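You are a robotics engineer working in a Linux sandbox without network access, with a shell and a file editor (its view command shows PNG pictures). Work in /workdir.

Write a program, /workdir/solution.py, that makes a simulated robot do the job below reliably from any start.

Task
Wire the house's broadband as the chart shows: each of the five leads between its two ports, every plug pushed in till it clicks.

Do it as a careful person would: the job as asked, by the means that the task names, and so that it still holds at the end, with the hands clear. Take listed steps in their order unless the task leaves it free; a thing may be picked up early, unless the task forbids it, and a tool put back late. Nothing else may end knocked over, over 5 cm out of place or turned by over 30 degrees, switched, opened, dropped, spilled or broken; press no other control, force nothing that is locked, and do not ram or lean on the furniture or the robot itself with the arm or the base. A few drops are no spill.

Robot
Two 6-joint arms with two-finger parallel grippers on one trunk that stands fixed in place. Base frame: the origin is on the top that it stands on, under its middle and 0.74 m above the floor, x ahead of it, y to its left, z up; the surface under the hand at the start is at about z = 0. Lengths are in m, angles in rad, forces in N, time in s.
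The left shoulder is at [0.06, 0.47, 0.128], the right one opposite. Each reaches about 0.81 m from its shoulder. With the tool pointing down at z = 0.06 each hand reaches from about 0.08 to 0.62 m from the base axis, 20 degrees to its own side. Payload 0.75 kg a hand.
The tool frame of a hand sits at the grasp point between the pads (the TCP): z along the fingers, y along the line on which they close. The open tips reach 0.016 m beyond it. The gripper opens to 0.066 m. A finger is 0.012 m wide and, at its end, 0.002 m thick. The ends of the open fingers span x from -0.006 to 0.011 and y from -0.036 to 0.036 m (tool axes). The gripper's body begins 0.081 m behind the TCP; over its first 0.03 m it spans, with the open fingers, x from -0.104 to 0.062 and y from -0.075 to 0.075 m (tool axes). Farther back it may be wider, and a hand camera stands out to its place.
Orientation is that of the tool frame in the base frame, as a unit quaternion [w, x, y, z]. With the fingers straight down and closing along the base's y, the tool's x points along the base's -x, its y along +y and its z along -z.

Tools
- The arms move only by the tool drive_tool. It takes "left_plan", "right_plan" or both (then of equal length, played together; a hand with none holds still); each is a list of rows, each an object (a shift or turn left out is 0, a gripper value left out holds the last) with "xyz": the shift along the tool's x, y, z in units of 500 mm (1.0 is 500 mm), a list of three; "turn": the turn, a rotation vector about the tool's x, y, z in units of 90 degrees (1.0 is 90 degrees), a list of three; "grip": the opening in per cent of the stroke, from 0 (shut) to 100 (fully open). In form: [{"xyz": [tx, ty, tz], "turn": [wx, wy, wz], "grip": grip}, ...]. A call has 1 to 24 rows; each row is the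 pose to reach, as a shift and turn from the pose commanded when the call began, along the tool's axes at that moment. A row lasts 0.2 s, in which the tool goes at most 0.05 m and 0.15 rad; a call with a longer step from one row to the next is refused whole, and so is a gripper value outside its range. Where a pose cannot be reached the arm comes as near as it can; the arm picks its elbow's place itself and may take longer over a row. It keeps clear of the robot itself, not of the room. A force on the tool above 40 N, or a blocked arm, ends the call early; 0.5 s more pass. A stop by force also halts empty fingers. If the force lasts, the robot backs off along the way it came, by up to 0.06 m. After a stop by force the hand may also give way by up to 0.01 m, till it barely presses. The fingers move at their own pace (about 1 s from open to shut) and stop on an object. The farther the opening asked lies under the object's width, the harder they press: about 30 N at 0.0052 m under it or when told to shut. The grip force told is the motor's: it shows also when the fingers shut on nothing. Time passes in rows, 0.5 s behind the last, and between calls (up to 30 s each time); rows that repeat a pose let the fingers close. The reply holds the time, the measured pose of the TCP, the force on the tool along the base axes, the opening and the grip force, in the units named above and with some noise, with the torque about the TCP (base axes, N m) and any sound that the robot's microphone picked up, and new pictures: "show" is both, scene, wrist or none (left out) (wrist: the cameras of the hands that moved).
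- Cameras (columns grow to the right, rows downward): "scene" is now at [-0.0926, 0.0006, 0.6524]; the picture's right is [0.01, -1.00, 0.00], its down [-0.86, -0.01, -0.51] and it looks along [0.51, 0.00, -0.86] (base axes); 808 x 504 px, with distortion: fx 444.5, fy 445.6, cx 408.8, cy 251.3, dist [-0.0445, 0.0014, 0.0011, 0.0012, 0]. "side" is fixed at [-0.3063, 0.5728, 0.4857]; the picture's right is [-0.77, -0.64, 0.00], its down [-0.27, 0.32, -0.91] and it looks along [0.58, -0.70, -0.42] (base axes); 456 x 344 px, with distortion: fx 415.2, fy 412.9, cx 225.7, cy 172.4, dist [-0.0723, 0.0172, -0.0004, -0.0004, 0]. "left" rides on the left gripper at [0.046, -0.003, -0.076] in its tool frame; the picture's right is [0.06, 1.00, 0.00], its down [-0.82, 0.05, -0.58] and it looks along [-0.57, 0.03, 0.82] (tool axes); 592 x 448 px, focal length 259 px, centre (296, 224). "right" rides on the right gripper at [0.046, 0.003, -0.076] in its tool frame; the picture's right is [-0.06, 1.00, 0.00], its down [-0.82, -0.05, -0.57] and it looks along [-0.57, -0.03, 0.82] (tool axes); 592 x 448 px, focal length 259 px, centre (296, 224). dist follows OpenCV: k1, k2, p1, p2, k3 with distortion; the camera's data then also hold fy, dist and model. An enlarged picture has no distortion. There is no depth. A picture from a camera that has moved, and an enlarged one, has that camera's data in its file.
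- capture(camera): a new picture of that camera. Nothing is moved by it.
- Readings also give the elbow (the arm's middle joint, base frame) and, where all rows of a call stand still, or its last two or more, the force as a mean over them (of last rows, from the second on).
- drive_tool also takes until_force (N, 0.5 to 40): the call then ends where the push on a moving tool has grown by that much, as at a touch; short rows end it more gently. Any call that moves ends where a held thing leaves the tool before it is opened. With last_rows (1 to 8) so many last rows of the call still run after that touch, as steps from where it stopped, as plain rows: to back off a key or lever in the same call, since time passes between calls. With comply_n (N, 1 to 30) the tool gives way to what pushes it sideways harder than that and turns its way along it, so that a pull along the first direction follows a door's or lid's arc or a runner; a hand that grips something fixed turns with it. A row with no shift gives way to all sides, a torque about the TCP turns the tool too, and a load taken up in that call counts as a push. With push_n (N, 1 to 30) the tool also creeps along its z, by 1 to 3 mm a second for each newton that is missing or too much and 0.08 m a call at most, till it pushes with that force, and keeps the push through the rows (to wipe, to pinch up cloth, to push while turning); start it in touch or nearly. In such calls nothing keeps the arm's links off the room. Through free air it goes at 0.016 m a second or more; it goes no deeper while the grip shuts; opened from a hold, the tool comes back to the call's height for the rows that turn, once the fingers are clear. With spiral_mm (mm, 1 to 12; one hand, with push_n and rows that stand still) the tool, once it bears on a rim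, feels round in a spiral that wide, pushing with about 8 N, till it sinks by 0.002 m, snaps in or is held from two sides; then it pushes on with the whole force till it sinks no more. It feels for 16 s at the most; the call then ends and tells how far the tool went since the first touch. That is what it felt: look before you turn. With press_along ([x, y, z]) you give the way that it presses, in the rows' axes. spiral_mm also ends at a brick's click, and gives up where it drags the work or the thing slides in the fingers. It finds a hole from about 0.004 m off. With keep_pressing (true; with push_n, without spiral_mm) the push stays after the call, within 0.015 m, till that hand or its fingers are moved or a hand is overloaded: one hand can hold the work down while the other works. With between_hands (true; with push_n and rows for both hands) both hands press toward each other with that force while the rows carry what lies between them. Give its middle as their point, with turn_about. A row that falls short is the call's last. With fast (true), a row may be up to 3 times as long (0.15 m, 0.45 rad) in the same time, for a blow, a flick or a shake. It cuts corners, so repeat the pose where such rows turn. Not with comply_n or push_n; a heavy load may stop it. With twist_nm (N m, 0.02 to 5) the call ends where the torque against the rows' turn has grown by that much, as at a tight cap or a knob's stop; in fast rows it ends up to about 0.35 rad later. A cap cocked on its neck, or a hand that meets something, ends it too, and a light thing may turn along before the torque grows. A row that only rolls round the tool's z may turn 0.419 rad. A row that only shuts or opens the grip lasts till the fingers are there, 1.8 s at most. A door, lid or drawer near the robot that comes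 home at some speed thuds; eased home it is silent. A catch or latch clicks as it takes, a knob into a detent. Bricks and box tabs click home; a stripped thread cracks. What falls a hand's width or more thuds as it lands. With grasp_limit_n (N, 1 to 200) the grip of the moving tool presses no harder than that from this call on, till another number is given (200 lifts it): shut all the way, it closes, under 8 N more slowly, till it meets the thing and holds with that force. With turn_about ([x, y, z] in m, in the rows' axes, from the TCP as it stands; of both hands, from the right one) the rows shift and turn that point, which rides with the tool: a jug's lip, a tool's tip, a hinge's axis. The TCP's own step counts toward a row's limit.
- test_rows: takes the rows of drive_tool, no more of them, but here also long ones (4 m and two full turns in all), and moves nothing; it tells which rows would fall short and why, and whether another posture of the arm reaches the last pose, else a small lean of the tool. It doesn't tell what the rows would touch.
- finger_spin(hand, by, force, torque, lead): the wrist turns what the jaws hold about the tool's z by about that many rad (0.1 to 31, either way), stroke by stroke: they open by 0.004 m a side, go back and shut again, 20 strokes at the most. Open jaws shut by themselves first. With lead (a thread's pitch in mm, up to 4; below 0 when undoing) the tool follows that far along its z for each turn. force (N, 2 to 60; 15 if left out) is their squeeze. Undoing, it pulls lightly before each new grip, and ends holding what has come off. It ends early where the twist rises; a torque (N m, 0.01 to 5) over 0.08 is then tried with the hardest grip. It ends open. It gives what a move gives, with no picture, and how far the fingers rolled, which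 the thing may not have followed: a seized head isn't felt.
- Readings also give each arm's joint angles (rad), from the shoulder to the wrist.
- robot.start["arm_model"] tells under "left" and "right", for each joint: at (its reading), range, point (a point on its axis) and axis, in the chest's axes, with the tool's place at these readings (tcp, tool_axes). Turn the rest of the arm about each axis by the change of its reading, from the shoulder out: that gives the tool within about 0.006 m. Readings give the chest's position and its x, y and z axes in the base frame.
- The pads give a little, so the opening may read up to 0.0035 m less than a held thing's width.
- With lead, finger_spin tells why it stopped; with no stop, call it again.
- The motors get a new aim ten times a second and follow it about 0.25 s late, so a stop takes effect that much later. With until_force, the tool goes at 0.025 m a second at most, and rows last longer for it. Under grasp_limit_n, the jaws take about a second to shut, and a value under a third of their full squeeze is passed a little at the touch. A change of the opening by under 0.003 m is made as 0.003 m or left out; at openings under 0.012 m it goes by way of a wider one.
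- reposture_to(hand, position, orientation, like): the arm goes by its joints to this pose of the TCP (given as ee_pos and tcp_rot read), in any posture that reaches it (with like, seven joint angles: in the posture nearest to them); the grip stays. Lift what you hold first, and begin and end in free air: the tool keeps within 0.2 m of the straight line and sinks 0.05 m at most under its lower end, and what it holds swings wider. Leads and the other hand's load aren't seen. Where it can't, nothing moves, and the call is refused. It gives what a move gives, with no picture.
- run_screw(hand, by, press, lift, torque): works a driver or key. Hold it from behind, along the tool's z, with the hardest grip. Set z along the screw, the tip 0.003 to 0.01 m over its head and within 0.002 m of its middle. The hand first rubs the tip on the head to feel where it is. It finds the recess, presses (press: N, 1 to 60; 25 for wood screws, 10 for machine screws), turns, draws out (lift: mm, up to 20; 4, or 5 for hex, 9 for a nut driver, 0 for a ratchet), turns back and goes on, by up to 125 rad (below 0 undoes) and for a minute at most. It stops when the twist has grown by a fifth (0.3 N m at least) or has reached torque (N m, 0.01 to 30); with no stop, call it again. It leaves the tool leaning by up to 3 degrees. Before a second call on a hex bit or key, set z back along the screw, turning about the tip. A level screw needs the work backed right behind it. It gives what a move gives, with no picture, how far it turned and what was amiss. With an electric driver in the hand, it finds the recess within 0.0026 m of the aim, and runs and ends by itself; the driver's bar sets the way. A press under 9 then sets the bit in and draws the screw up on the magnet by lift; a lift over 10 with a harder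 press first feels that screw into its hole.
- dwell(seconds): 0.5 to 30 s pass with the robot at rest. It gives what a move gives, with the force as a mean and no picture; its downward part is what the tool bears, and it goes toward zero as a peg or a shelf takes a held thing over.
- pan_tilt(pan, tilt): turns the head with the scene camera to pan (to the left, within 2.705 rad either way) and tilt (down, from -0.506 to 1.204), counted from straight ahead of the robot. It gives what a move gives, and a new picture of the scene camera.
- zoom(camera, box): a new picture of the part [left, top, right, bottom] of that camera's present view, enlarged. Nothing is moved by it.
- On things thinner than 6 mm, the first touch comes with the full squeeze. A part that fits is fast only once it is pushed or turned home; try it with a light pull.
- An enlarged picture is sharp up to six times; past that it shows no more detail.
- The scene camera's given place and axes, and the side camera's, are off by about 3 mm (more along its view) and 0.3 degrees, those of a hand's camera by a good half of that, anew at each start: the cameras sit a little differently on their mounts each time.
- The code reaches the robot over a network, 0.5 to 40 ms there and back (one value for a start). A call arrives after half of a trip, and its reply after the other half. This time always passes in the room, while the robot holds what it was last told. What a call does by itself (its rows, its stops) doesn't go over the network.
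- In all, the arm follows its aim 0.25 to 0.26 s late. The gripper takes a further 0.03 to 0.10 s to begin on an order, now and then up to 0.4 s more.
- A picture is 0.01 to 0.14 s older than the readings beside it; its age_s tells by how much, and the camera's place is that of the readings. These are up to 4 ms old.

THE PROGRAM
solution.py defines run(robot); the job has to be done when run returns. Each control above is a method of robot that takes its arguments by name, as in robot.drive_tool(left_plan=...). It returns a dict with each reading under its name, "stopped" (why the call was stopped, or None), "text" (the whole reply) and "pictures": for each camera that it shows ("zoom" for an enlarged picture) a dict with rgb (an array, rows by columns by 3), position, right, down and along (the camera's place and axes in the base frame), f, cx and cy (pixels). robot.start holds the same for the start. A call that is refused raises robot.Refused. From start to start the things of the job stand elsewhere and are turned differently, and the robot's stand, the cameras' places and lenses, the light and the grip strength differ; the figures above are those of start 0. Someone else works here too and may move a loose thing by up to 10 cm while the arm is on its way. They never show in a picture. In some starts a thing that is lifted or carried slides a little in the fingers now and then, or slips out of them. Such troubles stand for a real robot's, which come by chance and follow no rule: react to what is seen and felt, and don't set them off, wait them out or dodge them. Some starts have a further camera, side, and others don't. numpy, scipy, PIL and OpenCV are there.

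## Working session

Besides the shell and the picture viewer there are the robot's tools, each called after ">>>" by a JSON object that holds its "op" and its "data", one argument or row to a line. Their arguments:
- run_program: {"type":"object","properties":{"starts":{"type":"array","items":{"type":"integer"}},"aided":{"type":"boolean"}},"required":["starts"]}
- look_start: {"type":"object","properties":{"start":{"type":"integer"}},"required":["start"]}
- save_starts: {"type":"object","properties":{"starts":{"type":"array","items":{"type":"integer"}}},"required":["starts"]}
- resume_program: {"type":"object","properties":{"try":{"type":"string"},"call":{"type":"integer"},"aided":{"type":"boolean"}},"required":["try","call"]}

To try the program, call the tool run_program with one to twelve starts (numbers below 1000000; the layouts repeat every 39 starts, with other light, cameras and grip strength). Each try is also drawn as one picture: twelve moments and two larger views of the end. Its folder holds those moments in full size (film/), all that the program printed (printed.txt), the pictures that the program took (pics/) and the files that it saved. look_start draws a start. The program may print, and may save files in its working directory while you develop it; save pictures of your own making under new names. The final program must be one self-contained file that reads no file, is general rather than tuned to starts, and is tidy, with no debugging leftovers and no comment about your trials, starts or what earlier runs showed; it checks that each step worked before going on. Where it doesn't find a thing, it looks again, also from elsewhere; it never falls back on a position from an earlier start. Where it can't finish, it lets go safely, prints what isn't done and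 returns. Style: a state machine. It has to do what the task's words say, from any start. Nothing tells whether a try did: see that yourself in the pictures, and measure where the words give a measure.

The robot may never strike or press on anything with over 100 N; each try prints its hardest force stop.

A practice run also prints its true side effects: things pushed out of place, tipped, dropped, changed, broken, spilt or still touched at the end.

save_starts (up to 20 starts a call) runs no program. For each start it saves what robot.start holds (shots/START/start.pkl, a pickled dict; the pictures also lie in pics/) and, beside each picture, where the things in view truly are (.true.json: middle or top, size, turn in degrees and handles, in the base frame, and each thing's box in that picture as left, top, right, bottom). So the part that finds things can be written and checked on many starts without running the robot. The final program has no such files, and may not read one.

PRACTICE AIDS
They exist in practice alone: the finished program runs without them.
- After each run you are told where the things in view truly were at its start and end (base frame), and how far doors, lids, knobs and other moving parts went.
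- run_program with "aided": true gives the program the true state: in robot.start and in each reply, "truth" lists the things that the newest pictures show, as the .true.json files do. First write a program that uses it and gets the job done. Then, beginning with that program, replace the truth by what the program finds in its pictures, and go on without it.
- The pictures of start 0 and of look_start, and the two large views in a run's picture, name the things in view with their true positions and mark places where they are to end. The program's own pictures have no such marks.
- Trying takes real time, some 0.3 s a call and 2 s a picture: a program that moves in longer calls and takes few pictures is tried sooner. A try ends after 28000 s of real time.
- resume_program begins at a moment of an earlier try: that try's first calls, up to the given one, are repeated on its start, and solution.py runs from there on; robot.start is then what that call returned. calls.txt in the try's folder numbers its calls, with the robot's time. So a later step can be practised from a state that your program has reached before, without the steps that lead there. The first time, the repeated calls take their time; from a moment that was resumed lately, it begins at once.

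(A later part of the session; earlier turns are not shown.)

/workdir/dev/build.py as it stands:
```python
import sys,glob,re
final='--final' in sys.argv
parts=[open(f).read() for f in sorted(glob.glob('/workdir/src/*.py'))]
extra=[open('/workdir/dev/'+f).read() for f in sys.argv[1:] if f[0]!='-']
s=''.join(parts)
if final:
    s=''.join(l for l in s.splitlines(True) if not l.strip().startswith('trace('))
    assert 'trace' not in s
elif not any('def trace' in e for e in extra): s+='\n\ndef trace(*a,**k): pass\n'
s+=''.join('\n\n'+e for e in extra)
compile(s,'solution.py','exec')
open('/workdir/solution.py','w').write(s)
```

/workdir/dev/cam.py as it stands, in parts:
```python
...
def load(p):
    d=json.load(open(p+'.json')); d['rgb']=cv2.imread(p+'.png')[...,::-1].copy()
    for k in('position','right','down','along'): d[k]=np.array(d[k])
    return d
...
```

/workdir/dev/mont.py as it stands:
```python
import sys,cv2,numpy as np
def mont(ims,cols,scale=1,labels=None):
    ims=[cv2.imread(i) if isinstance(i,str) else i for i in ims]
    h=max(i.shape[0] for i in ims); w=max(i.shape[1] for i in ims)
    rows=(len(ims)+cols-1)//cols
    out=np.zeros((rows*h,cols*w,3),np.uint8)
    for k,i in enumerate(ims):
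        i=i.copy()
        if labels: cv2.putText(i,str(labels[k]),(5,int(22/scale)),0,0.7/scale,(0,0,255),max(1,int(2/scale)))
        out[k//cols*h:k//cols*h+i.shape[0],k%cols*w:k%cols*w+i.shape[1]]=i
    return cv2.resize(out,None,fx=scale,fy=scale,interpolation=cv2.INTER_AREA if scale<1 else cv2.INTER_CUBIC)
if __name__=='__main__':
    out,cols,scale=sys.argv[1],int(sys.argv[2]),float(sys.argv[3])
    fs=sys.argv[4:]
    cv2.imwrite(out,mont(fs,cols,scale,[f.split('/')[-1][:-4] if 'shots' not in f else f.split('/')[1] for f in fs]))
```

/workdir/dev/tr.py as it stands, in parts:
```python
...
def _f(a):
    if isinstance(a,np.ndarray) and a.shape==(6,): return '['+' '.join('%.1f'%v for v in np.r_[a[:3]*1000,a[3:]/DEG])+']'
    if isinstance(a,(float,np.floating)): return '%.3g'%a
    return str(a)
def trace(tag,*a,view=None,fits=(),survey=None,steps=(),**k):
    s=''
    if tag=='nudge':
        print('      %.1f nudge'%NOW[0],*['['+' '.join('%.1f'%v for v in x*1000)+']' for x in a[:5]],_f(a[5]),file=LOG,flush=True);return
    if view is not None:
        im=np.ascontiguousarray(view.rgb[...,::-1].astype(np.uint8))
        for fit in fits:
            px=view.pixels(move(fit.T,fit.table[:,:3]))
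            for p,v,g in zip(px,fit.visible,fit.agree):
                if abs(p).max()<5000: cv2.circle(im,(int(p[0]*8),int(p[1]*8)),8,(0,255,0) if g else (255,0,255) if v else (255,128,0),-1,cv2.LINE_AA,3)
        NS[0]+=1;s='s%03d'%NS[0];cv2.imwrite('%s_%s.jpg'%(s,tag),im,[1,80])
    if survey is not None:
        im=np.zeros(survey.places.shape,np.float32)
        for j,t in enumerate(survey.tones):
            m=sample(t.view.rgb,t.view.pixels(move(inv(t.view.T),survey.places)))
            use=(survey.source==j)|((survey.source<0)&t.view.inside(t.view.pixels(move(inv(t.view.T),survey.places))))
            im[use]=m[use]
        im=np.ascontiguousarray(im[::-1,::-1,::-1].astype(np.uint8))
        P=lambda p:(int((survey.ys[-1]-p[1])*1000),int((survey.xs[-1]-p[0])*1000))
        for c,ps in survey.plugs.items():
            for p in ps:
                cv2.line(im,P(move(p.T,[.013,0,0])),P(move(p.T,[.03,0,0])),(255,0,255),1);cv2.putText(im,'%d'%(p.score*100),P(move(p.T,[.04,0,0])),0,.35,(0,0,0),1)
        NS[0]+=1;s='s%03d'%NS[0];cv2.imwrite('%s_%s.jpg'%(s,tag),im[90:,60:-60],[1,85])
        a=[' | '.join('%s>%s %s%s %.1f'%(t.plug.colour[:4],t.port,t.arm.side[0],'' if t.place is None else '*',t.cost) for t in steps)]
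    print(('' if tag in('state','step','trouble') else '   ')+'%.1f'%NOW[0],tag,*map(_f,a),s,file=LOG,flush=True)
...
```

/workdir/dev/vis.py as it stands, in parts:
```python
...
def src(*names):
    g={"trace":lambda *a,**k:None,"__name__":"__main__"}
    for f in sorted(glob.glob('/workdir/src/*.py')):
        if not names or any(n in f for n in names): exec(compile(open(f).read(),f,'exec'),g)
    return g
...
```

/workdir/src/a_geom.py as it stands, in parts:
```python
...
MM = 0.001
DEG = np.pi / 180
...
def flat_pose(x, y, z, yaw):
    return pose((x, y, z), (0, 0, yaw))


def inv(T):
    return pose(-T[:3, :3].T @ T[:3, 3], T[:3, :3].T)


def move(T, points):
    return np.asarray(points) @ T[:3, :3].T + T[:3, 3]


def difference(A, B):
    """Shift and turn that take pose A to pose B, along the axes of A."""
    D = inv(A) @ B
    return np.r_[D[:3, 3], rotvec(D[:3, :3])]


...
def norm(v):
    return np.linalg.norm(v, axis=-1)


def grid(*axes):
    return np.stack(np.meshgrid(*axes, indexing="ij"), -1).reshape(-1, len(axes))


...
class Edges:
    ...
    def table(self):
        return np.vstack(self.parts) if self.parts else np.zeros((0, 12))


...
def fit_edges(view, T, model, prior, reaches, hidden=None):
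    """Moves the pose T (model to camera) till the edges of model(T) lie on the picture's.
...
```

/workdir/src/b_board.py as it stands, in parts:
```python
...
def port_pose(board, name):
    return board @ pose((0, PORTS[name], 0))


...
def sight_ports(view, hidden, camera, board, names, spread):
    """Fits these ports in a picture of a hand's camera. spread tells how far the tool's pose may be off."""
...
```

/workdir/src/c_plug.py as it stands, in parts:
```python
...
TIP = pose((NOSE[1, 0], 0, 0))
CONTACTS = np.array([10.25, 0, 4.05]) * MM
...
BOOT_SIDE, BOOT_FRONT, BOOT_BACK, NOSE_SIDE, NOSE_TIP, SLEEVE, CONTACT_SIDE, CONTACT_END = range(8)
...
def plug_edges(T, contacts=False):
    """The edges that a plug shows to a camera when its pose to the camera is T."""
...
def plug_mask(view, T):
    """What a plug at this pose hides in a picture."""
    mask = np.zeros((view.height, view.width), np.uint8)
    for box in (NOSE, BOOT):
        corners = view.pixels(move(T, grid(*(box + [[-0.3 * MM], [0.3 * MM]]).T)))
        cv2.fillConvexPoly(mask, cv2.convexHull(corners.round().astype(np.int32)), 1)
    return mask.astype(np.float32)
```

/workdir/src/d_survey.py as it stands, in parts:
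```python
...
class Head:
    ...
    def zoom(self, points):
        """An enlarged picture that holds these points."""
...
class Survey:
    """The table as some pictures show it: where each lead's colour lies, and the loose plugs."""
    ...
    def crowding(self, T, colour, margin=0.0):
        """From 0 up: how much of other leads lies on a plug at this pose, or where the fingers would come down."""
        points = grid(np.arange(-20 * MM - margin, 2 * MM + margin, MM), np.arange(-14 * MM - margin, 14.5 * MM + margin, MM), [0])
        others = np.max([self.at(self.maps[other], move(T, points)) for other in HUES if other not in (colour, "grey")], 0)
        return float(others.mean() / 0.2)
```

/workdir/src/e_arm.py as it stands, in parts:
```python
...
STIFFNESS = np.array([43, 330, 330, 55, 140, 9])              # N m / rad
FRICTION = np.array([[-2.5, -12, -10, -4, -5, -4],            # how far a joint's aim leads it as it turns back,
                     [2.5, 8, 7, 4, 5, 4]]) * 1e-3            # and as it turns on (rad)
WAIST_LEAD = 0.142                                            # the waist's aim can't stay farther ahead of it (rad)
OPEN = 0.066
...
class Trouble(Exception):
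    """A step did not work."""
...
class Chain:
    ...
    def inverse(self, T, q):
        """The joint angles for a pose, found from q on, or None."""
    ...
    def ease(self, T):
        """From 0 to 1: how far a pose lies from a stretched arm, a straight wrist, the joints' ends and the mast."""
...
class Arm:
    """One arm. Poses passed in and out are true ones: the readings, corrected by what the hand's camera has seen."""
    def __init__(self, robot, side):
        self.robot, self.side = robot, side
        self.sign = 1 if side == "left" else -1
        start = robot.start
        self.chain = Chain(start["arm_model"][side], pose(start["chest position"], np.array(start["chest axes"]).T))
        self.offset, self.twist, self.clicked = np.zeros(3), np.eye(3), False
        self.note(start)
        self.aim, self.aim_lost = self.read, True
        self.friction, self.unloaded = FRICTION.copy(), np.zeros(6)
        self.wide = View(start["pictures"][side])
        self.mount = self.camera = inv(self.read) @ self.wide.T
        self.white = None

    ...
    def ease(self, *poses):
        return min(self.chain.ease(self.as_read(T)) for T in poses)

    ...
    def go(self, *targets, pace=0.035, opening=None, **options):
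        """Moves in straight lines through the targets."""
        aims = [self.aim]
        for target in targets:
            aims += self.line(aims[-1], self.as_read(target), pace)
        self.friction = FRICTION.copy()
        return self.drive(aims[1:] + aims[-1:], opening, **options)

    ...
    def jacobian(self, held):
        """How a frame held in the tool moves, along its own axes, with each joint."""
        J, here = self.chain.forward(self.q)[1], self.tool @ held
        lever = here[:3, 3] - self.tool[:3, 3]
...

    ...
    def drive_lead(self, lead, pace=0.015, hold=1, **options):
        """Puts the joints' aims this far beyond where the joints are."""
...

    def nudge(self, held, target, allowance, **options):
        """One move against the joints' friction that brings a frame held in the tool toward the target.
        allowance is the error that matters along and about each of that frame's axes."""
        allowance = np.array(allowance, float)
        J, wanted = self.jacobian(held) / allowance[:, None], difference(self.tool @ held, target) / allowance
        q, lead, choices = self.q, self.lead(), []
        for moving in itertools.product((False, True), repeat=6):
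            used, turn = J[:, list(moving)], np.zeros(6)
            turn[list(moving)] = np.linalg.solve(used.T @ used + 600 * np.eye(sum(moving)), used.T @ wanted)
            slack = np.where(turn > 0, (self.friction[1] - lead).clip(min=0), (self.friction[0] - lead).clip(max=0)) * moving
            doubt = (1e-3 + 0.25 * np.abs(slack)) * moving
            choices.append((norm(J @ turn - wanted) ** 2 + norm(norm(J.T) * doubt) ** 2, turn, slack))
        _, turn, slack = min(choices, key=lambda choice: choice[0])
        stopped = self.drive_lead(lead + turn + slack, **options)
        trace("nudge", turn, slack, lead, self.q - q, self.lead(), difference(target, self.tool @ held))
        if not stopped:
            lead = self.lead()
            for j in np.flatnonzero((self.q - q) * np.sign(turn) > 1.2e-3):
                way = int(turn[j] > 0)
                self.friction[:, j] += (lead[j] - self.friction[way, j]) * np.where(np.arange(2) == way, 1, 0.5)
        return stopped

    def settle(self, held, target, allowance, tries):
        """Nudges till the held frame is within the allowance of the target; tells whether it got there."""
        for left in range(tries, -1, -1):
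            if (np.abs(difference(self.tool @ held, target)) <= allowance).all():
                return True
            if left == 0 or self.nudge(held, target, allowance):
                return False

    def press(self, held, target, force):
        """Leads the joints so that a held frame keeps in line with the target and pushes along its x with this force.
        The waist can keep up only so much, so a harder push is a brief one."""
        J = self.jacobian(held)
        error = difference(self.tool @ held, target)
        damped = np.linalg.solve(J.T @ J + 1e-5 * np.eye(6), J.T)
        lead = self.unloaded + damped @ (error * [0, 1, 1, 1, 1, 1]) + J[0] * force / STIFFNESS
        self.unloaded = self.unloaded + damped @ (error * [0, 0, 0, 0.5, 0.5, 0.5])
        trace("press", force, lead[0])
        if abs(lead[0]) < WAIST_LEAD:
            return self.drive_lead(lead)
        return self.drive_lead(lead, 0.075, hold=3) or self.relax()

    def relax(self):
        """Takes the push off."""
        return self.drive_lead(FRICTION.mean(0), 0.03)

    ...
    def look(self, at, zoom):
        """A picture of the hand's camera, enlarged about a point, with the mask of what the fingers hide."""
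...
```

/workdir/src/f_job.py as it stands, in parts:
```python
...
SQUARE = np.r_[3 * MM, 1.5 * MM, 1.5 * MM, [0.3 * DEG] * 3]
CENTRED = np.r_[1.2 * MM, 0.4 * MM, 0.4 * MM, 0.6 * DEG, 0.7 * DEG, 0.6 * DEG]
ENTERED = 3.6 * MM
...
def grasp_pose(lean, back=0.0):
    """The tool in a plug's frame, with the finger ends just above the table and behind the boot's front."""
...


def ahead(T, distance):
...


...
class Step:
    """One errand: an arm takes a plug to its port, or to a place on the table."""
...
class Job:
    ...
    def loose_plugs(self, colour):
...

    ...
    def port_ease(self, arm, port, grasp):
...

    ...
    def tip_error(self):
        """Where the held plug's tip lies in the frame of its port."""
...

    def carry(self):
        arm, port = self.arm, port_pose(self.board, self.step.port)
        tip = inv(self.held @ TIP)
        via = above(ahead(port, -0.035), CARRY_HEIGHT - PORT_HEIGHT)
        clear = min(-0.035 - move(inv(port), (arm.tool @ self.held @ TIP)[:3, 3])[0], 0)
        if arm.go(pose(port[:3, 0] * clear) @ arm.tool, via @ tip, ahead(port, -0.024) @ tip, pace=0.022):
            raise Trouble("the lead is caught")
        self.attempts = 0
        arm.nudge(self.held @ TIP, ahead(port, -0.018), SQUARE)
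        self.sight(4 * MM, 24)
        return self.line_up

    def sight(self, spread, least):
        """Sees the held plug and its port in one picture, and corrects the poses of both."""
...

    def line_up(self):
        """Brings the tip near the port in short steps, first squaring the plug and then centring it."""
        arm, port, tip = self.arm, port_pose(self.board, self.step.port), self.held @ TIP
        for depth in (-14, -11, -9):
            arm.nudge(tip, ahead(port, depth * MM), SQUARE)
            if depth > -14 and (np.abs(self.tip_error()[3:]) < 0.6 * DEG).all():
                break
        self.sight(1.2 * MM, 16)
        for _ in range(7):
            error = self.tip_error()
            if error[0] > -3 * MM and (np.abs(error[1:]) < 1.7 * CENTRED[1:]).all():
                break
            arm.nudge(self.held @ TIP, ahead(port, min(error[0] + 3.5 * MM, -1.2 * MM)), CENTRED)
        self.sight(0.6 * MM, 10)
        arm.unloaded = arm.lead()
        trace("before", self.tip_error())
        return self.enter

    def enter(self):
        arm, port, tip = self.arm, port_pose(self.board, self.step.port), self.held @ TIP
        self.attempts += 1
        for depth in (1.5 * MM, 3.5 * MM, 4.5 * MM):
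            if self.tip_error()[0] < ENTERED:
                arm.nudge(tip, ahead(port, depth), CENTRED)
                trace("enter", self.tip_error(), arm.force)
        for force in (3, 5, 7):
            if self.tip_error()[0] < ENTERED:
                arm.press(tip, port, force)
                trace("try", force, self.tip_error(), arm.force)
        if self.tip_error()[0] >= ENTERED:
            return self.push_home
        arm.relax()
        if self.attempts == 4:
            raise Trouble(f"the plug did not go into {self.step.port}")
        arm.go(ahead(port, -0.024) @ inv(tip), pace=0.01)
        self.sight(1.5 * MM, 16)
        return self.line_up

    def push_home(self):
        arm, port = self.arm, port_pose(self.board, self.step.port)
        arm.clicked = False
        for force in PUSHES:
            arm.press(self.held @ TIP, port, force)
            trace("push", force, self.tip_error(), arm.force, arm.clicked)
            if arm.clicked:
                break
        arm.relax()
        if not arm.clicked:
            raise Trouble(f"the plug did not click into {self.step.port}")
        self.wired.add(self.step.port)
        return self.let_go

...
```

```bash
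cd /workdir; awk '($1+0>=722 && $1+0<=745) || ($1+0>=828 && $1+0<=840)' runs/016_start0/log.txt | grep -v nudge | sed 's/  */ /g' | cut -c1-200; awk '($1+0>=288 && $1+0<=290) || ($1+0>=673 && $1+0<=679)' runs/016_start0/log.txt | grep -v nudge | sed 's/  */ /g' | cut -c1-200
```

```text
 722.3 held True 0.959 [0.1 0.0 -0.0 0.0 0.0 0.1] [0.4 0.0 -0.8 0.4 1.4 -0.2] s163
 722.3 sight 28 1 [0.0 -0.0 0.0 0.0 0.0 0.0] [-5.0 2.2 -1.4 -0.4 1.8 -1.2] s164
 722.3 before [-5.0 2.2 -1.4 -0.4 1.8 -1.2] 
722.3 state enter 
 723.6 enter [0.5 1.7 0.8 -1.4 0.8 -0.7] [-0.4 0.4 0.3] 
 724.7 enter [1.0 -1.2 0.9 -2.1 0.7 -1.1] [-3.6 3.3 0.8] 
 725.7 enter [1.9 0.1 -0.2 -1.8 1.3 -1.6] [-1.7 3.5 -1.4] 
 725.7 press 3 -0.00618 
 727.2 try 3 [2.5 0.2 0.1 -0.7 -0.2 -0.0] [-5.6 3.1 -2.4] 
 727.2 press 5 -0.0335 
 728.4 try 5 [3.6 0.2 -0.2 0.2 -0.6 0.8] [-7.3 1.3 -3.3] 
728.4 state push_home 
 728.4 press 6 -0.0503 
 729.3 push 6 [3.7 0.2 -0.2 0.1 -0.7 0.8] [-7.7 -1.8 -3.1] False 
 729.3 press 9 -0.081 
 730.6 push 9 [4.8 0.4 0.0 0.6 -0.7 0.2] [-10.4 -0.8 -4.5] False 
 730.6 press 12 -0.111 
 732.0 push 12 [7.3 0.6 0.5 0.8 -0.5 -0.4] [-11.7 -3.9 -4.2] False 
 732.0 press 13 -0.119 
 733.1 push 13 [8.5 0.3 0.5 0.5 -0.1 -0.4] [-16.1 0.1 -2.9] False 
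 733.1 press 17 -0.155 
 734.2 stopped stopped in row 3 (left hand): the arm was blocked; the commanded pose is now the measured one 
 734.2 push 17 [11.0 0.1 0.4 0.1 0.0 -0.4] [ 3.5 -1.8 -4.2] False 
 734.2 press 21 -0.189 
 735.7 stopped stopped in row 5 (left hand): the arm was blocked; the commanded pose is now the measured one 
 735.7 push 21 [11.1 0.2 0.4 0.0 0.2 -0.3] [ 1.1 -0.6 -3.1] False 
 735.7 press 25 -0.224 
 737.0 stopped stopped in row 5 (left hand): the arm was blocked; the commanded pose is now the measured one 
 737.0 push 25 [11.8 0.2 0.7 0.2 0.4 -0.7] [ 1.1 -0.3 -3.9] False 
 737.0 press 29 -0.254 
 738.5 stopped stopped in row 5 (left hand): the arm was blocked; the commanded pose is now the measured one 
 738.5 push 29 [11.9 0.3 0.7 0.1 0.5 -0.5] [ 2.1 -0.9 -3.6] False 
739.5 trouble push_home the plug did not click into WAN 
739.5 state recover 
743.7 state let_go 
 828.2 push 13 [7.7 -0.5 -0.5 -0.6 -0.1 0.2] [-12. 5.6 -4. ] False 
 828.2 press 17 -0.122 
 829.6 push 17 [8.4 -0.6 -0.4 -0.5 -0.1 0.3] [-18.7 5.3 -3.1] False 
 829.6 press 21 -0.151 
 830.7 stopped stopped in row 3 (right hand): the arm was blocked; the commanded pose is now the measured one 
 830.7 push 21 [10.9 -0.3 -0.3 0.2 -0.3 0.1] [ 2.7 3.4 -0.1] False 
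 830.7 press 25 -0.18 
 832.1 stopped stopped in row 5 (right hand): the arm was blocked; the commanded pose is now the measured one 
 832.1 push 25 [12.0 -0.4 0.2 0.1 -0.1 0.5] [1. 2. 2.4] False 
 832.1 press 29 -0.205 
 833.5 stopped stopped in row 5 (right hand): the arm was blocked; the commanded pose is now the measured one 
 833.5 push 29 [12.3 -0.4 0.3 0.0 0.3 0.7] [1.6 2.4 2.8] False 
834.5 trouble push_home the plug did not click into ROOM 1 
834.5 state recover 
838.7 state let_go 
 288.3 width 0.0129 
288.3 state lift 
 289.8 held False 0.81 [0.5 -0.2 -0.2 0.1 -0.4 -0.3] [0.0 -0.2 -2.0 0.1 -0.4 -0.3] s062
289.8 trouble lift the plug does not sit in the fingers as it should 
289.8 state recover 
 673.5 width 0.0129 
673.5 state lift 
 675.1 held True 0.338 [3.4 0.2 3.3 0.1 14.7 0.0] [3.7 0.2 3.9 0.1 14.7 0.0] s152
675.1 state carry 
 678.7 held True 0.46 [0.9 -0.1 2.9 -0.1 16.0 0.1] [5.3 0.1 6.6 0.0 30.8 0.2] s153
 678.7 sight 18 0.34 [0.0 0.0 0.0 0.0 0.0 0.0] [-18.1 -1.0 -6.8 0.3 16.4 0.1] s154
678.7 trouble carry WAN is not in sight 
678.7 state recover 
```

```bash
cd /workdir/runs/016_start0; python3 ../../dev/mont.py ../../dev/v/m.jpg 3 0.75 s060* s061* s062* s151* s152* s154*
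```

```text
(no output)
```

View /workdir/dev/v/m.jpg

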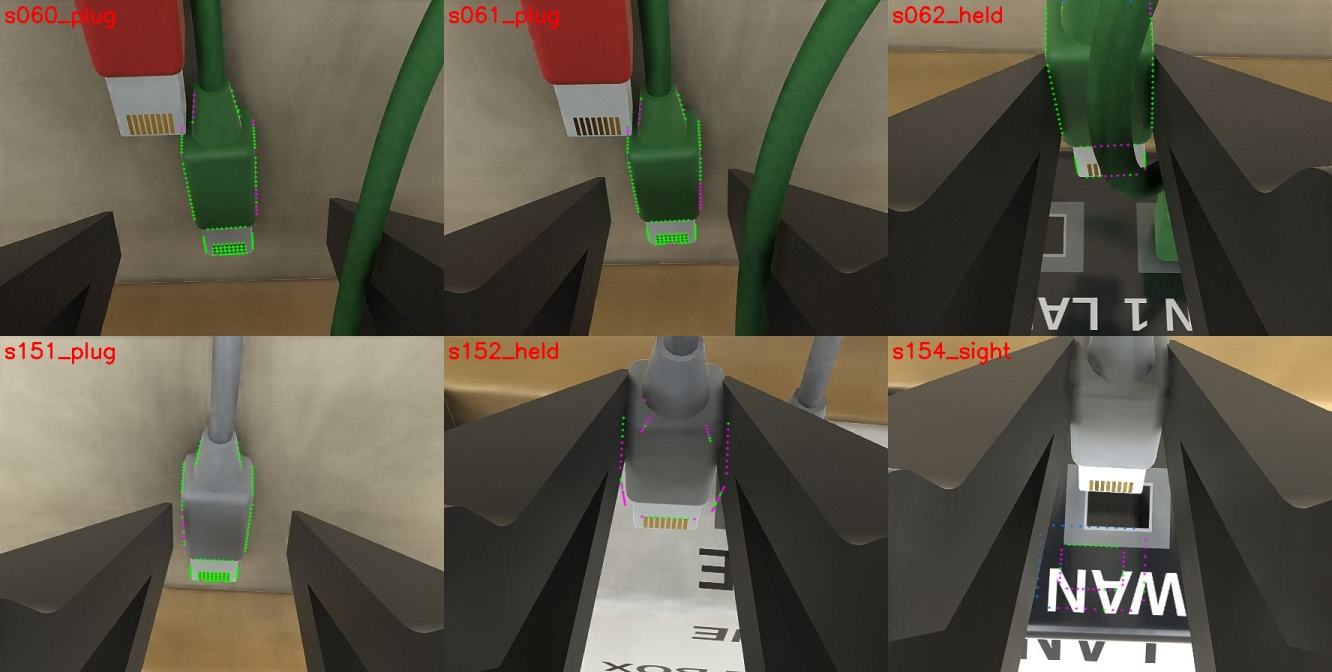

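```bash
cd /workdir/dev; cat > r1.py <<'E'
from vis import *
globals().update(src())
d=pickle.load(open('../shots/0/start.pkl','rb'))
class R: start=d
A={s:Arm(R,s) for s in('left','right')}
for bx,by in((.33,.03),(.43,.03),(.49,.1),(.49,-.04)):
  B=flat_pose(bx,by,.055,0)
  for s,p in(('left','LINE'),('left','LAN 1'),('left','LAN 3'),('right','LAN 2'),('right','LAN 4'),('right','ROOM 1'),('right','ROOM 4')):
    a=A[s];g=grasp_pose(30*DEG);T=port_pose(B,p)@inv(TIP)@g
    q=a.chain.inverse(T,a.chain.at)
    if q is None: print(bx,by,s,p,None);continue
    a.q=q;a.read=T;J=a.jacobian(inv(g)@TIP)
    print(bx,by,s[0],p,'ease %.2f'%a.ease(T),'rates',np.linalg.solve(J,np.eye(6)[0]).round(1),'Jx',J[0].round(2),'q',q.round(1))
E
python3 r1.py
```

```text
0.33 0.03 l LINE ease 1.00 rates [-3.   1.4 -1.7  0.3 -1.2 -2.9] Jx [-0.26 -0.04 -0.18 -0.13 -0.   -0.  ] q [ 1.1  0.   2.2 -0.7  0.8  1.5]
0.33 0.03 l LAN 1 ease 1.00 rates [-2.2  1.  -1.6  0.3 -0.6 -2.3] Jx [-0.41 -0.02 -0.11 -0.15 -0.   -0.  ] q [ 1.2  0.4  1.7 -0.6  1.   1.6]
0.33 0.03 l LAN 3 ease 1.00 rates [-1.9  1.  -1.7  0.3 -0.3 -2.1] Jx [-0.47 -0.02 -0.08 -0.17 -0.01 -0.  ] q [ 1.3  0.6  1.4 -0.6  1.1  1.5]
0.33 0.03 r LAN 2 ease 1.00 rates [-1.9  1.  -1.8  0.3 -0.2 -2.1] Jx [-0.5  -0.02 -0.07 -0.17 -0.02  0.  ] q [ 1.3  0.7  1.2 -0.5  1.2  1.5]
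0.33 0.03 r LAN 4 ease 1.00 rates [-2.1  0.9 -1.6  0.3 -0.5 -2.2] Jx [-0.43 -0.02 -0.1  -0.16 -0.01  0.  ] q [ 1.3  0.5  1.6 -0.6  1.   1.5]
0.33 0.03 r ROOM 1 ease 1.00 rates [-2.5  1.1 -1.6  0.3 -0.9 -2.6] Jx [-0.33 -0.03 -0.14 -0.14  0.    0.  ] q [ 1.2  0.2  2.  -0.7  0.9  1.6]
0.33 0.03 r ROOM 4 ease 1.00 rates [-3.3  1.7 -1.9  0.4 -1.5 -3.2] Jx [-0.21 -0.04 -0.21 -0.12 -0.02  0.  ] q [ 1.  -0.1  2.4 -0.7  0.7  1.5]
0.43 0.03 l LINE ease 1.00 rates [-2.1  1.9 -2.7  1.1 -0.3 -3. ] Jx [-0.26 -0.05 -0.25 -0.11 -0.06 -0.  ] q [ 0.8  0.2  2.  -0.6  0.7  1.3]
0.43 0.03 l LAN 1 ease 1.00 rates [-1.8  1.6 -2.8  0.7  0.1 -2.5] Jx [-0.41 -0.04 -0.16 -0.15 -0.05 -0.  ] q [ 1.   0.5  1.5 -0.6  1.   1.3]
0.43 0.03 l LAN 3 ease 1.00 rates [-1.7  1.8 -3.3  0.6  0.5 -2.4] Jx [-0.47 -0.03 -0.12 -0.16 -0.05 -0.  ] q [ 1.1  0.7  1.1 -0.5  1.1  1.3]
0.43 0.03 r LAN 2 ease 1.00 rates [-1.6  2.1 -4.   0.6  0.9 -2.5] Jx [-0.5  -0.03 -0.1  -0.17 -0.06  0.  ] q [ 1.1  0.8  0.9 -0.5  1.2  1.3]
0.43 0.03 r LAN 4 ease 1.00 rates [-1.8  1.6 -2.9  0.7  0.2 -2.4] Jx [-0.43 -0.04 -0.14 -0.15 -0.05  0.  ] q [ 1.1  0.6  1.3 -0.5  1.   1.3]
0.43 0.03 r ROOM 1 ease 1.00 rates [-2.   1.7 -2.6  0.9 -0.1 -2.7] Jx [-0.33 -0.04 -0.2  -0.13 -0.05  0.  ] q [ 0.9  0.3  1.8 -0.6  0.8  1.3]
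0.43 0.03 r ROOM 4 ease 1.00 rates [-2.   2.1 -2.8  1.3 -0.4 -3.1] Jx [-0.21 -0.06 -0.28 -0.1  -0.07  0.  ] q [ 0.7  0.1  2.2 -0.6  0.6  1.2]
0.49 0.1 l LINE ease 1.00 rates [-1.5  2.3 -3.4  1.6  0.3 -2.9] Jx [-0.19 -0.06 -0.3  -0.08 -0.11 -0.  ] q [ 0.6  0.2  2.  -0.5  0.6  0.9]
0.49 0.1 l LAN 1 ease 1.00 rates [-1.6  2.  -3.3  1.1  0.4 -2.7] Jx [-0.34 -0.05 -0.21 -0.12 -0.08 -0.  ] q [ 0.8  0.4  1.6 -0.5  0.8  1.1]
0.49 0.1 l LAN 3 ease 1.00 rates [-1.6  2.1 -3.7  0.9  0.7 -2.5] Jx [-0.4  -0.04 -0.17 -0.14 -0.07 -0.  ] q [ 0.9  0.6  1.3 -0.5  1.   1.2]
0.49 0.1 right LAN 2 None
0.49 0.1 r LAN 4 ease 0.10 rates [-1.5  5.  -9.7  0.9  3.6 -3.5] Jx [-0.5  -0.04 -0.09 -0.16 -0.09  0.  ] q [ 1.   1.   0.5 -0.5  1.3  1.1]
0.49 0.1 r ROOM 1 ease 1.00 rates [-1.6  2.1 -3.7  0.9  0.7 -2.5] Jx [-0.4  -0.04 -0.17 -0.14 -0.07  0.  ] q [ 0.9  0.6  1.3 -0.5  1.   1.2]
0.49 0.1 r ROOM 4 ease 1.00 rates [-1.7  2.1 -3.3  1.3  0.3 -2.8] Jx [-0.28 -0.05 -0.25 -0.11 -0.08  0.  ] q [ 0.7  0.3  1.8 -0.5  0.7  1.1]
0.49 -0.04 l LINE ease 1.00 rates [-1.6  2.  -3.3  1.1  0.4 -2.7] Jx [-0.33 -0.05 -0.22 -0.12 -0.08 -0.  ] q [ 0.8  0.4  1.6 -0.5  0.8  1.1]
0.49 -0.04 l LAN 1 ease 0.83 rates [-1.5  2.9 -5.5  0.8  1.6 -2.7] Jx [-0.48 -0.04 -0.12 -0.16 -0.08 -0.  ] q [ 1.   0.9  0.8 -0.5  1.2  1.1]
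0.49 -0.04 left LAN 3 None
0.49 -0.04 r LAN 2 ease 1.00 rates [-1.6  2.2 -4.   0.9  0.9 -2.5] Jx [-0.43 -0.04 -0.15 -0.15 -0.07  0.  ] q [ 1.   0.7  1.2 -0.5  1.   1.2]
0.49 -0.04 r LAN 4 ease 1.00 rates [-1.6  2.  -3.4  1.   0.5 -2.6] Jx [-0.36 -0.05 -0.2  -0.13 -0.07  0.  ] q [ 0.9  0.5  1.5 -0.5  0.9  1.2]
0.49 -0.04 r ROOM 1 ease 1.00 rates [-1.6  2.1 -3.3  1.3  0.3 -2.9] Jx [-0.26 -0.05 -0.26 -0.1  -0.09  0.  ] q [ 0.7  0.3  1.8 -0.5  0.7  1.1]
0.49 -0.04 r ROOM 4 ease 1.00 rates [-1.3  2.5 -3.5  1.7  0.4 -2.8] Jx [-0.14 -0.07 -0.33 -0.06 -0.13  0.  ] q [ 0.4  0.1  2.1 -0.5  0.5  0.8]
```

```bash
cd /workdir; python3 - <<'E'
import re
s=open('src/e_arm.py').read()
a=s.index('    def nudge(self'); b=s.index('    def settle(self')
s=s[:a]+'''    def turn_joints(self, turn, learn=True):
        """Turns each joint by so much, allowing for its friction, and learns that friction."""
        way, columns = (turn > 0).astype(int), np.arange(6)
        inset = np.minimum(np.ptp(self.friction, axis=0) / 2, 0.004)
        resting = self.lead().clip(self.friction[0] + inset, self.friction[1] - inset)
        q, before = self.q, self.lead()
        stopped = self.drive_lead(np.where(turn == 0, resting, self.friction[way, columns] + turn))
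        if learn and not stopped:
            surprise = (self.lead() - self.friction[way, columns]) * (turn != 0)
            self.friction[way, columns] += surprise * np.where(np.abs(surprise) > 2.5 * JOINT_NOISE, 0.9, 0.4)
            self.friction[1 - way, columns] = np.where(way, np.minimum(self.friction[0], self.friction[1] - 0.003),
                                                       np.maximum(self.friction[1], self.friction[0] + 0.003))
        trace("nudge", turn, before, self.q - q, self.lead())
        return stopped

    def advance(self, held, target):
        """Moves a frame held in the tool forward to the target. The shoulder and the elbow never turn back in this."""
        wanted = np.c_[difference(self.tool @ held, target), np.eye(6)[0]]
        turn, onward = np.linalg.solve(self.jacobian(held), wanted).T
        return self.turn_joints(np.where(HEAVY & (turn * onward < 0), 0, turn))

    def nudge(self, held, target, allowance, forward=False, learn=True):
        """Brings a held frame toward the target with those joints that are likely to leave the least error.
        allowance is the error that matters along and about each of that frame's axes."""
        allowance = np.array(allowance, float)
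        J, wanted = self.jacobian(held) / allowance[:, None], difference(self.tool @ held, target) / allowance
        onward, lead, choices = np.linalg.solve(J, np.eye(6)[0]), self.lead(), []
        for moving in map(np.array, itertools.product((False, True), repeat=6)):
            used, turn = J[:, moving], np.zeros(6)
            turn[moving] = np.linalg.solve(used.T @ used + 600 * np.eye(moving.sum()), used.T @ wanted)
            if not (forward and (HEAVY & (turn * onward < 0)).any()):
                slack = np.abs(np.where(turn > 0, self.friction[1], self.friction[0]) - lead)
                doubt = (JOINT_NOISE + 0.2 * (slack - 0.005).clip(0)) * moving
                choices.append((norm(J @ turn - wanted) ** 2 + 0.6 * norm(norm(J.T) * doubt) ** 2, turn))
        return self.turn_joints(min(choices, key=lambda choice: choice[0])[1], learn)

'''+s[b:]
a=s.index('    def press(self'); b=s.index('    def relax(self')
s=s[:a]+'''    def press(self, held, target, force):
        """Leads the joints so that a held frame keeps in line with the target and pushes along its x with this force.
        The waist can keep up only so much, so a harder push is a brief one."""
        J = self.jacobian(held)
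        error = difference(self.tool @ held, target)
        onward, straighten, centre = np.linalg.solve(J, np.c_[np.eye(6)[0], error * [0, 0, 0, 1, 1, 1], error * [0, 1, 1, 0, 0, 0]]).T
        edge = np.where(onward > 0, self.friction[1], self.friction[0])
        lead = edge + 0.001 * onward + straighten + centre + J[0] * force / STIFFNESS
        self.friction += 0.5 * straighten
        trace("press", force, lead[0])
        if abs(lead[0]) < WAIST_LEAD:
            return self.drive_lead(lead)
        return self.drive_lead(lead, 0.075, hold=3) or self.relax()

'''+s[b:]
s=s.replace('''WAIST_LEAD = 0.142 ''','''JOINT_NOISE = np.array([1.3, 1.2, 1.4, 3, 2, 4]) * 1e-3       # how far a small turn misses its mark (rad)
HEAVY = np.array([0, 1, 1, 0, 0, 0], bool)                    # the shoulder and the elbow
WAIST_LEAD = 0.142 ''')
s=s.replace("self.friction, self.unloaded = FRICTION.copy(), np.zeros(6)","self.friction = FRICTION.copy()")
open('src/e_arm.py','w').write(s)

s=open('src/f_job.py').read()
s=s.replace('''        arm.nudge(self.held @ TIP, ahead(port, -0.018), SQUARE)
''','')
a=s.index('    def line_up(self'); b=s.index('    def push_home(self')
s=s[:a]+'''    def line_up(self):
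        """Brings the tip up to the port in ever shorter steps."""
        arm, port = self.arm, port_pose(self.board, self.step.port)
        for depth in (-19, -14, -9.5, -6, -3.5):
            arm.advance(self.held @ TIP, ahead(port, depth * MM))
            trace("at", self.tip_error())
            if depth == -14:
                self.sight(1.2 * MM, 16)
        self.sight(0.6 * MM, 10)
        return self.enter

    def enter(self):
        """Centres the tip and feeds it in, or backs off for another go."""
        arm, port, tip = self.arm, port_pose(self.board, self.step.port), self.held @ TIP
        self.attempts += 1
        force = 0
        for _ in range(10):
            error = self.tip_error()
            if error[0] >= ENTERED:
                return self.push_home
            aside = np.abs(error[1:3]).max()
            if force >= 6 or (np.abs(error[3:]) > 2.2 * DEG).any():
                break
            if error[0] > 1.3 * MM or (error[0] > 0 and aside < 0.9 * MM):
                force += 2
                arm.press(tip, port, force)
            else:
                depth = error[0] + 3 * MM if aside < 0.7 * MM else min(error[0] + 1.5 * MM, -0.8 * MM)
                arm.nudge(tip, ahead(port, depth), CENTRED, forward=True, learn=depth < 0)
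            trace("enter", force, self.tip_error(), arm.force)
        arm.relax()
        if self.attempts == 6:
            raise Trouble(f"the plug did not go into {self.step.port}")
        arm.go(ahead(port, -0.026) @ inv(tip), pace=0.01)
        self.sight(1.5 * MM, 16)
        return self.line_up

'''+s[b:]
s=s.replace("ahead(port, -0.024) @ tip, pace=0.022","ahead(port, -0.026) @ tip, pace=0.022")
open('src/f_job.py','w').write(s)

s=open('dev/tr.py').read()
s=s.replace("""for x in a[:5]],_f(a[5]),file""","""for x in a],file""")
open('dev/tr.py','w').write(s)
E
cat > dev/t5.py <<'E'
# entry statistics + push physics
class Exp(Job):
    todo=None
    def survey(self):
        if self.todo is None: self.todo=[('yellow',1,['ROOM 1','LAN 4','LAN 3','ROOM 3','ROOM 1']),('green',0,['LAN 2','WAN','LINE','LAN 1'])]
        if not self.todo: return None
        col,a,self.ports=self.todo.pop(0);self.arm=self.arms[a]
        views=[self.head.zoom(grid([0.06,self.board[0,3]],ys,[0])) for ys in([-0.52,0.03],[-0.03,0.52])]
        self.table=Survey(views,self.board);g=grasp_pose(30*DEG)
        self.ports=[p for p in self.ports if self.port_ease(self.arm,p,g)>.3]
        ps=[p for p in self.loose_plugs(col) if self.arm.ease(p.T@g)>.3]
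        if not ps: return self.survey
        p=min(ps,key=lambda p:self.table.crowding(p.T,col))
        self.step=Step(p,self.ports.pop(0),self.arm,g,0);self.n=0
        trace('step',col,self.step.port)
        return self.hover
    def push_home(self):
        arm,port=self.arm,port_pose(self.board,self.step.port)
        trace('IN',self.step.port,self.attempts,self.tip_error());self.n+=1
        if self.n<2 or self.ports:
            arm.relax();arm.go(ahead(port,-.026)@inv(self.held@TIP),pace=.006);self.attempts=0
            if self.n<2: self.sight(1.5*MM,16);return self.line_up
            self.n=0;self.step.port=self.ports.pop(0);trace('step',self.step.port);return self.carry
        arm.clicked=False
        for force in (4,7,10,12,0,13,17,21,25):
            if force: arm.press(self.held@TIP,port,force)
            else: arm.relax()
            self.measure(force)
            if arm.clicked: break
        arm.relax();self.measure(0)
        return self.let_go
    def measure(self,force):
        arm=self.arm
        view,hidden=arm.look(move(arm.tool@self.held,CONTACTS+[-.006,0,0.004]),3.)
        T=inv(arm.camera)@self.held
        def model(P):
            t=plug_edges(P);return t[np.isin(t[:,11],(BOOT_SIDE,BOOT_FRONT,BOOT_BACK,SLEEVE))]
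        f1=fit_edges(view,T,model,(T,np.array([2*MM,1*MM,.3*MM,1*DEG,3*DEG,1*DEG])),np.array([1.2,.8,.5])*MM)
        hidden=np.maximum(hidden,plug_mask(view,f1.T))
        f2=sight_ports(view,hidden,arm.camera,self.board,[self.step.port],np.r_[[1.5*MM]*3,[.01]*3])
        tool=self.board@inv(f2.T)@inv(arm.camera)
        trace('push',force,'read',self.tip_error(),'seen',difference(port_pose(self.board,self.step.port),tool@self.held@TIP),f2.agree.sum(),'slip',difference(T,f1.T),arm.force,arm.clicked,view=view,fits=[f1,f2])
        v,_=arm.look(move(arm.tool@self.held,CONTACTS),1.0);trace('wide',view=v)
def run(robot): Exp(robot).run()
E
python3 dev/build.py tr.py t5.py
```

```text
(no output)
```

>>> {"op": "run_program", "data": {
  "starts": [0,6,3]
}}

```text
start 0: the program ran to its end; ended at 657 s after 650 calls; force stops 0; side effects: none; picture: runs/017_start0/film.png
truly, at the start (base frame, m): grey lead middle [0.264, 0.288, 0.003]; grey plug middle [0.388, 0.25, 0.006], turned -123.0 degrees; grey plug middle [0.349, 0.19, 0.006], turned -123.0 degrees; blue lead middle [0.191, -0.079, 0.004]; blue plug middle [0.323, -0.053, 0.006], turned -94.0 degrees; blue plug middle [0.306, -0.123, 0.006], turned -90.0 degrees; green lead middle [0.232, 0.116, 0.003]; green plug middle [0.359, 0.091, 0.006], turned -117.0 degrees; green plug middle [0.326, 0.027, 0.006], turned -117.0 degrees; yellow lead middle [0.129, -0.194, 0.003]; yellow plug middle [0.258, -0.195, 0.006], turned -106.0 degrees; yellow plug middle [0.238, -0.264, 0.006], turned -107.0 degrees; red lead middle [0.246, -0.072, 0.003]; red plug middle [0.37, -0.037, 0.006], turned -91.0 degrees; red plug middle [0.37, -0.109, 0.006], turned -91.0 degrees; wiring chart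 middle [0.642, -0.084, 0.173], turned -90.0 degrees
truly, at the end (base frame, m): grey lead middle [0.264, 0.288, 0.003]; grey plug middle [0.388, 0.25, 0.006], turned -123.0 degrees; grey plug middle [0.349, 0.19, 0.006], turned -123.0 degrees; blue lead middle [0.191, -0.077, 0.004]; blue plug middle [0.323, -0.053, 0.006], turned -94.0 degrees; blue plug middle [0.307, -0.121, 0.006], turned -94.0 degrees; green lead middle [0.251, 0.02, 0.003]; green plug middle [0.352, 0.049, 0.006], turned -98.0 degrees; green plug middle [0.393, 0.009, 0.006], turned -87.0 degrees; yellow lead middle [0.285, -0.16, 0.017]; yellow plug middle [0.39, -0.161, 0.006], turned -106.0 degrees; yellow plug middle [0.418, -0.162, 0.054], turned -90.0 degrees; red lead middle [0.246, -0.072, 0.003]; red plug middle [0.37, -0.037, 0.006], turned -91.0 degrees; red plug middle [0.37, -0.109, 0.006], turned -91.0 degrees
enter: the plug did not go into LAN 1
Not done: the grey lead is not in LINE.
Not done: the grey lead is not in WAN.
Not done: the blue lead is not in ROOM 1.
Not done: the blue lead is not in LAN 3.
Not done: the green lead is not in ROOM 2.
Not done: the green lead is not in LAN 1.
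Not done: the yellow lead is not in ROOM 3.
Not done: the yellow lead is not in LAN 4.
Not done: the red lead is not in LAN 2.
Not done: the red lead is not in ROOM 4.

start 6: the program ran to its end; ended at 537 s after 543 calls; force stops 0; side effects: none; picture: runs/017_start6/film.png
truly, at the start (base frame, m): grey lead middle [0.308, 0.316, 0.003]; grey plug middle [0.438, 0.311, 0.006], turned -108.0 degrees; grey plug middle [0.415, 0.243, 0.006], turned -108.0 degrees; blue lead middle [0.182, -0.04, 0.003]; blue plug middle [0.309, -0.012, 0.006], turned -91.0 degrees; blue plug middle [0.304, -0.083, 0.006], turned -94.0 degrees; green lead middle [0.273, 0.157, 0.003]; green plug middle [0.403, 0.2, 0.006], turned -81.0 degrees; green plug middle [0.39, 0.13, 0.006], turned -83.0 degrees; yellow lead middle [0.19, -0.246, 0.003]; yellow plug middle [0.314, -0.209, 0.006], turned -89.0 degrees; yellow plug middle [0.315, -0.281, 0.006], turned -89.0 degrees; red lead middle [0.242, 0.041, 0.003]; red plug middle [0.346, 0.07, 0.006], turned -100.0 degrees; red plug middle [0.383, -0.001, 0.006], turned -99.0 degrees; wiring chart middle [0.7, -0.005, 0.173], turned -90.0 degrees
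truly, at the end (base frame, m): grey lead middle [0.308, 0.316, 0.003]; grey plug middle [0.438, 0.311, 0.006], turned -108.0 degrees; grey plug middle [0.415, 0.243, 0.006], turned -108.0 degrees; blue lead middle [0.183, -0.039, 0.003]; blue plug middle [0.309, -0.012, 0.006], turned -91.0 degrees; blue plug middle [0.305, -0.084, 0.006], turned -98.0 degrees; green lead middle [0.337, 0.102, 0.016]; green plug middle [0.468, 0.088, 0.054], turned -90.0 degrees; green plug middle [0.44, 0.098, 0.006], turned -76.0 degrees; yellow lead middle [0.283, -0.101, 0.006]; yellow plug middle [0.397, -0.174, 0.006], turned -122.0 degrees; yellow plug middle [0.377, -0.021, 0.007], turned -69.0 degrees; red lead middle [0.252, 0.038, 0.003]; red plug middle [0.37, 0.066, 0.006], turned -90.0 degrees; red plug middle [0.383, 0.0, 0.006], turned -98.0 degrees
carry: LAN 3 is not in sight
Not done: the grey lead is not in LINE.
Not done: the grey lead is not in WAN.
Not done: the blue lead is not in ROOM 1.
Not done: the blue lead is not in LAN 3.
Not done: the green lead is not in LAN 1.
Not done: the green lead is not in ROOM 2.
Not done: the yellow lead is not in LAN 4.
Not done: the yellow lead is not in ROOM 3.
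Not done: the red lead is not in LAN 2.
Not done: the red lead is not in ROOM 4.

start 3: the program ran to its end; ended at 492 s after 518 calls; force stops 0; side effects: none; picture: runs/017_start3/film.png
truly, at the start (base frame, m): grey lead middle [0.278, 0.363, 0.003]; grey plug middle [0.404, 0.392, 0.006], turned -93.0 degrees; grey plug middle [0.4, 0.32, 0.006], turned -93.0 degrees; blue lead middle [0.21, -0.042, 0.003]; blue plug middle [0.316, 0.032, 0.006], turned -71.0 degrees; blue plug middle [0.339, -0.036, 0.006], turned -71.0 degrees; green lead middle [0.279, 0.236, 0.003]; green plug middle [0.406, 0.26, 0.006], turned -95.0 degrees; green plug middle [0.4, 0.188, 0.006], turned -95.0 degrees; yellow lead middle [0.218, -0.245, 0.003]; yellow plug middle [0.334, -0.188, 0.006], turned -80.0 degrees; yellow plug middle [0.347, -0.259, 0.006], turned -80.0 degrees; red lead middle [0.275, 0.039, 0.004]; red plug middle [0.396, 0.086, 0.006], turned -84.0 degrees; red plug middle [0.403, 0.014, 0.006], turned -84.0 degrees; wiring chart middle [0.685, 0.096, 0.173], turned -91.0 degrees
truly, at the end (base frame, m): grey lead middle [0.278, 0.363, 0.003]; grey plug middle [0.404, 0.392, 0.006], turned -93.0 degrees; grey plug middle [0.4, 0.32, 0.006], turned -93.0 degrees; blue lead middle [0.209, -0.04, 0.003]; blue plug middle [0.316, 0.032, 0.006], turned -71.0 degrees; blue plug middle [0.339, -0.035, 0.006], turned -76.0 degrees; green lead middle [0.346, 0.13, 0.017]; green plug middle [0.473, 0.138, 0.055], turned -91.0 degrees; green plug middle [0.439, 0.178, 0.006], turned -48.0 degrees; yellow lead middle [0.349, -0.085, 0.016]; yellow plug middle [0.442, -0.139, 0.006], turned -128.0 degrees; yellow plug middle [0.474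, -0.062, 0.054], turned -90.0 degrees; red lead middle [0.275, 0.038, 0.004]; red plug middle [0.396, 0.086, 0.006], turned -84.0 degrees; red plug middle [0.403, 0.014, 0.006], turned -84.0 degrees
Not done: the grey lead is not in LINE.
Not done: the grey lead is not in WAN.
Not done: the blue lead is not in ROOM 1.
Not done: the blue lead is not in LAN 3.
Not done: the green lead is not in LAN 1.
Not done: the green lead is not in ROOM 2.
Not done: the yellow lead is not in ROOM 3.
Not done: the yellow lead is not in LAN 4.
Not done: the red lead is not in LAN 2.
Not done: the red lead is not in ROOM 4.
```

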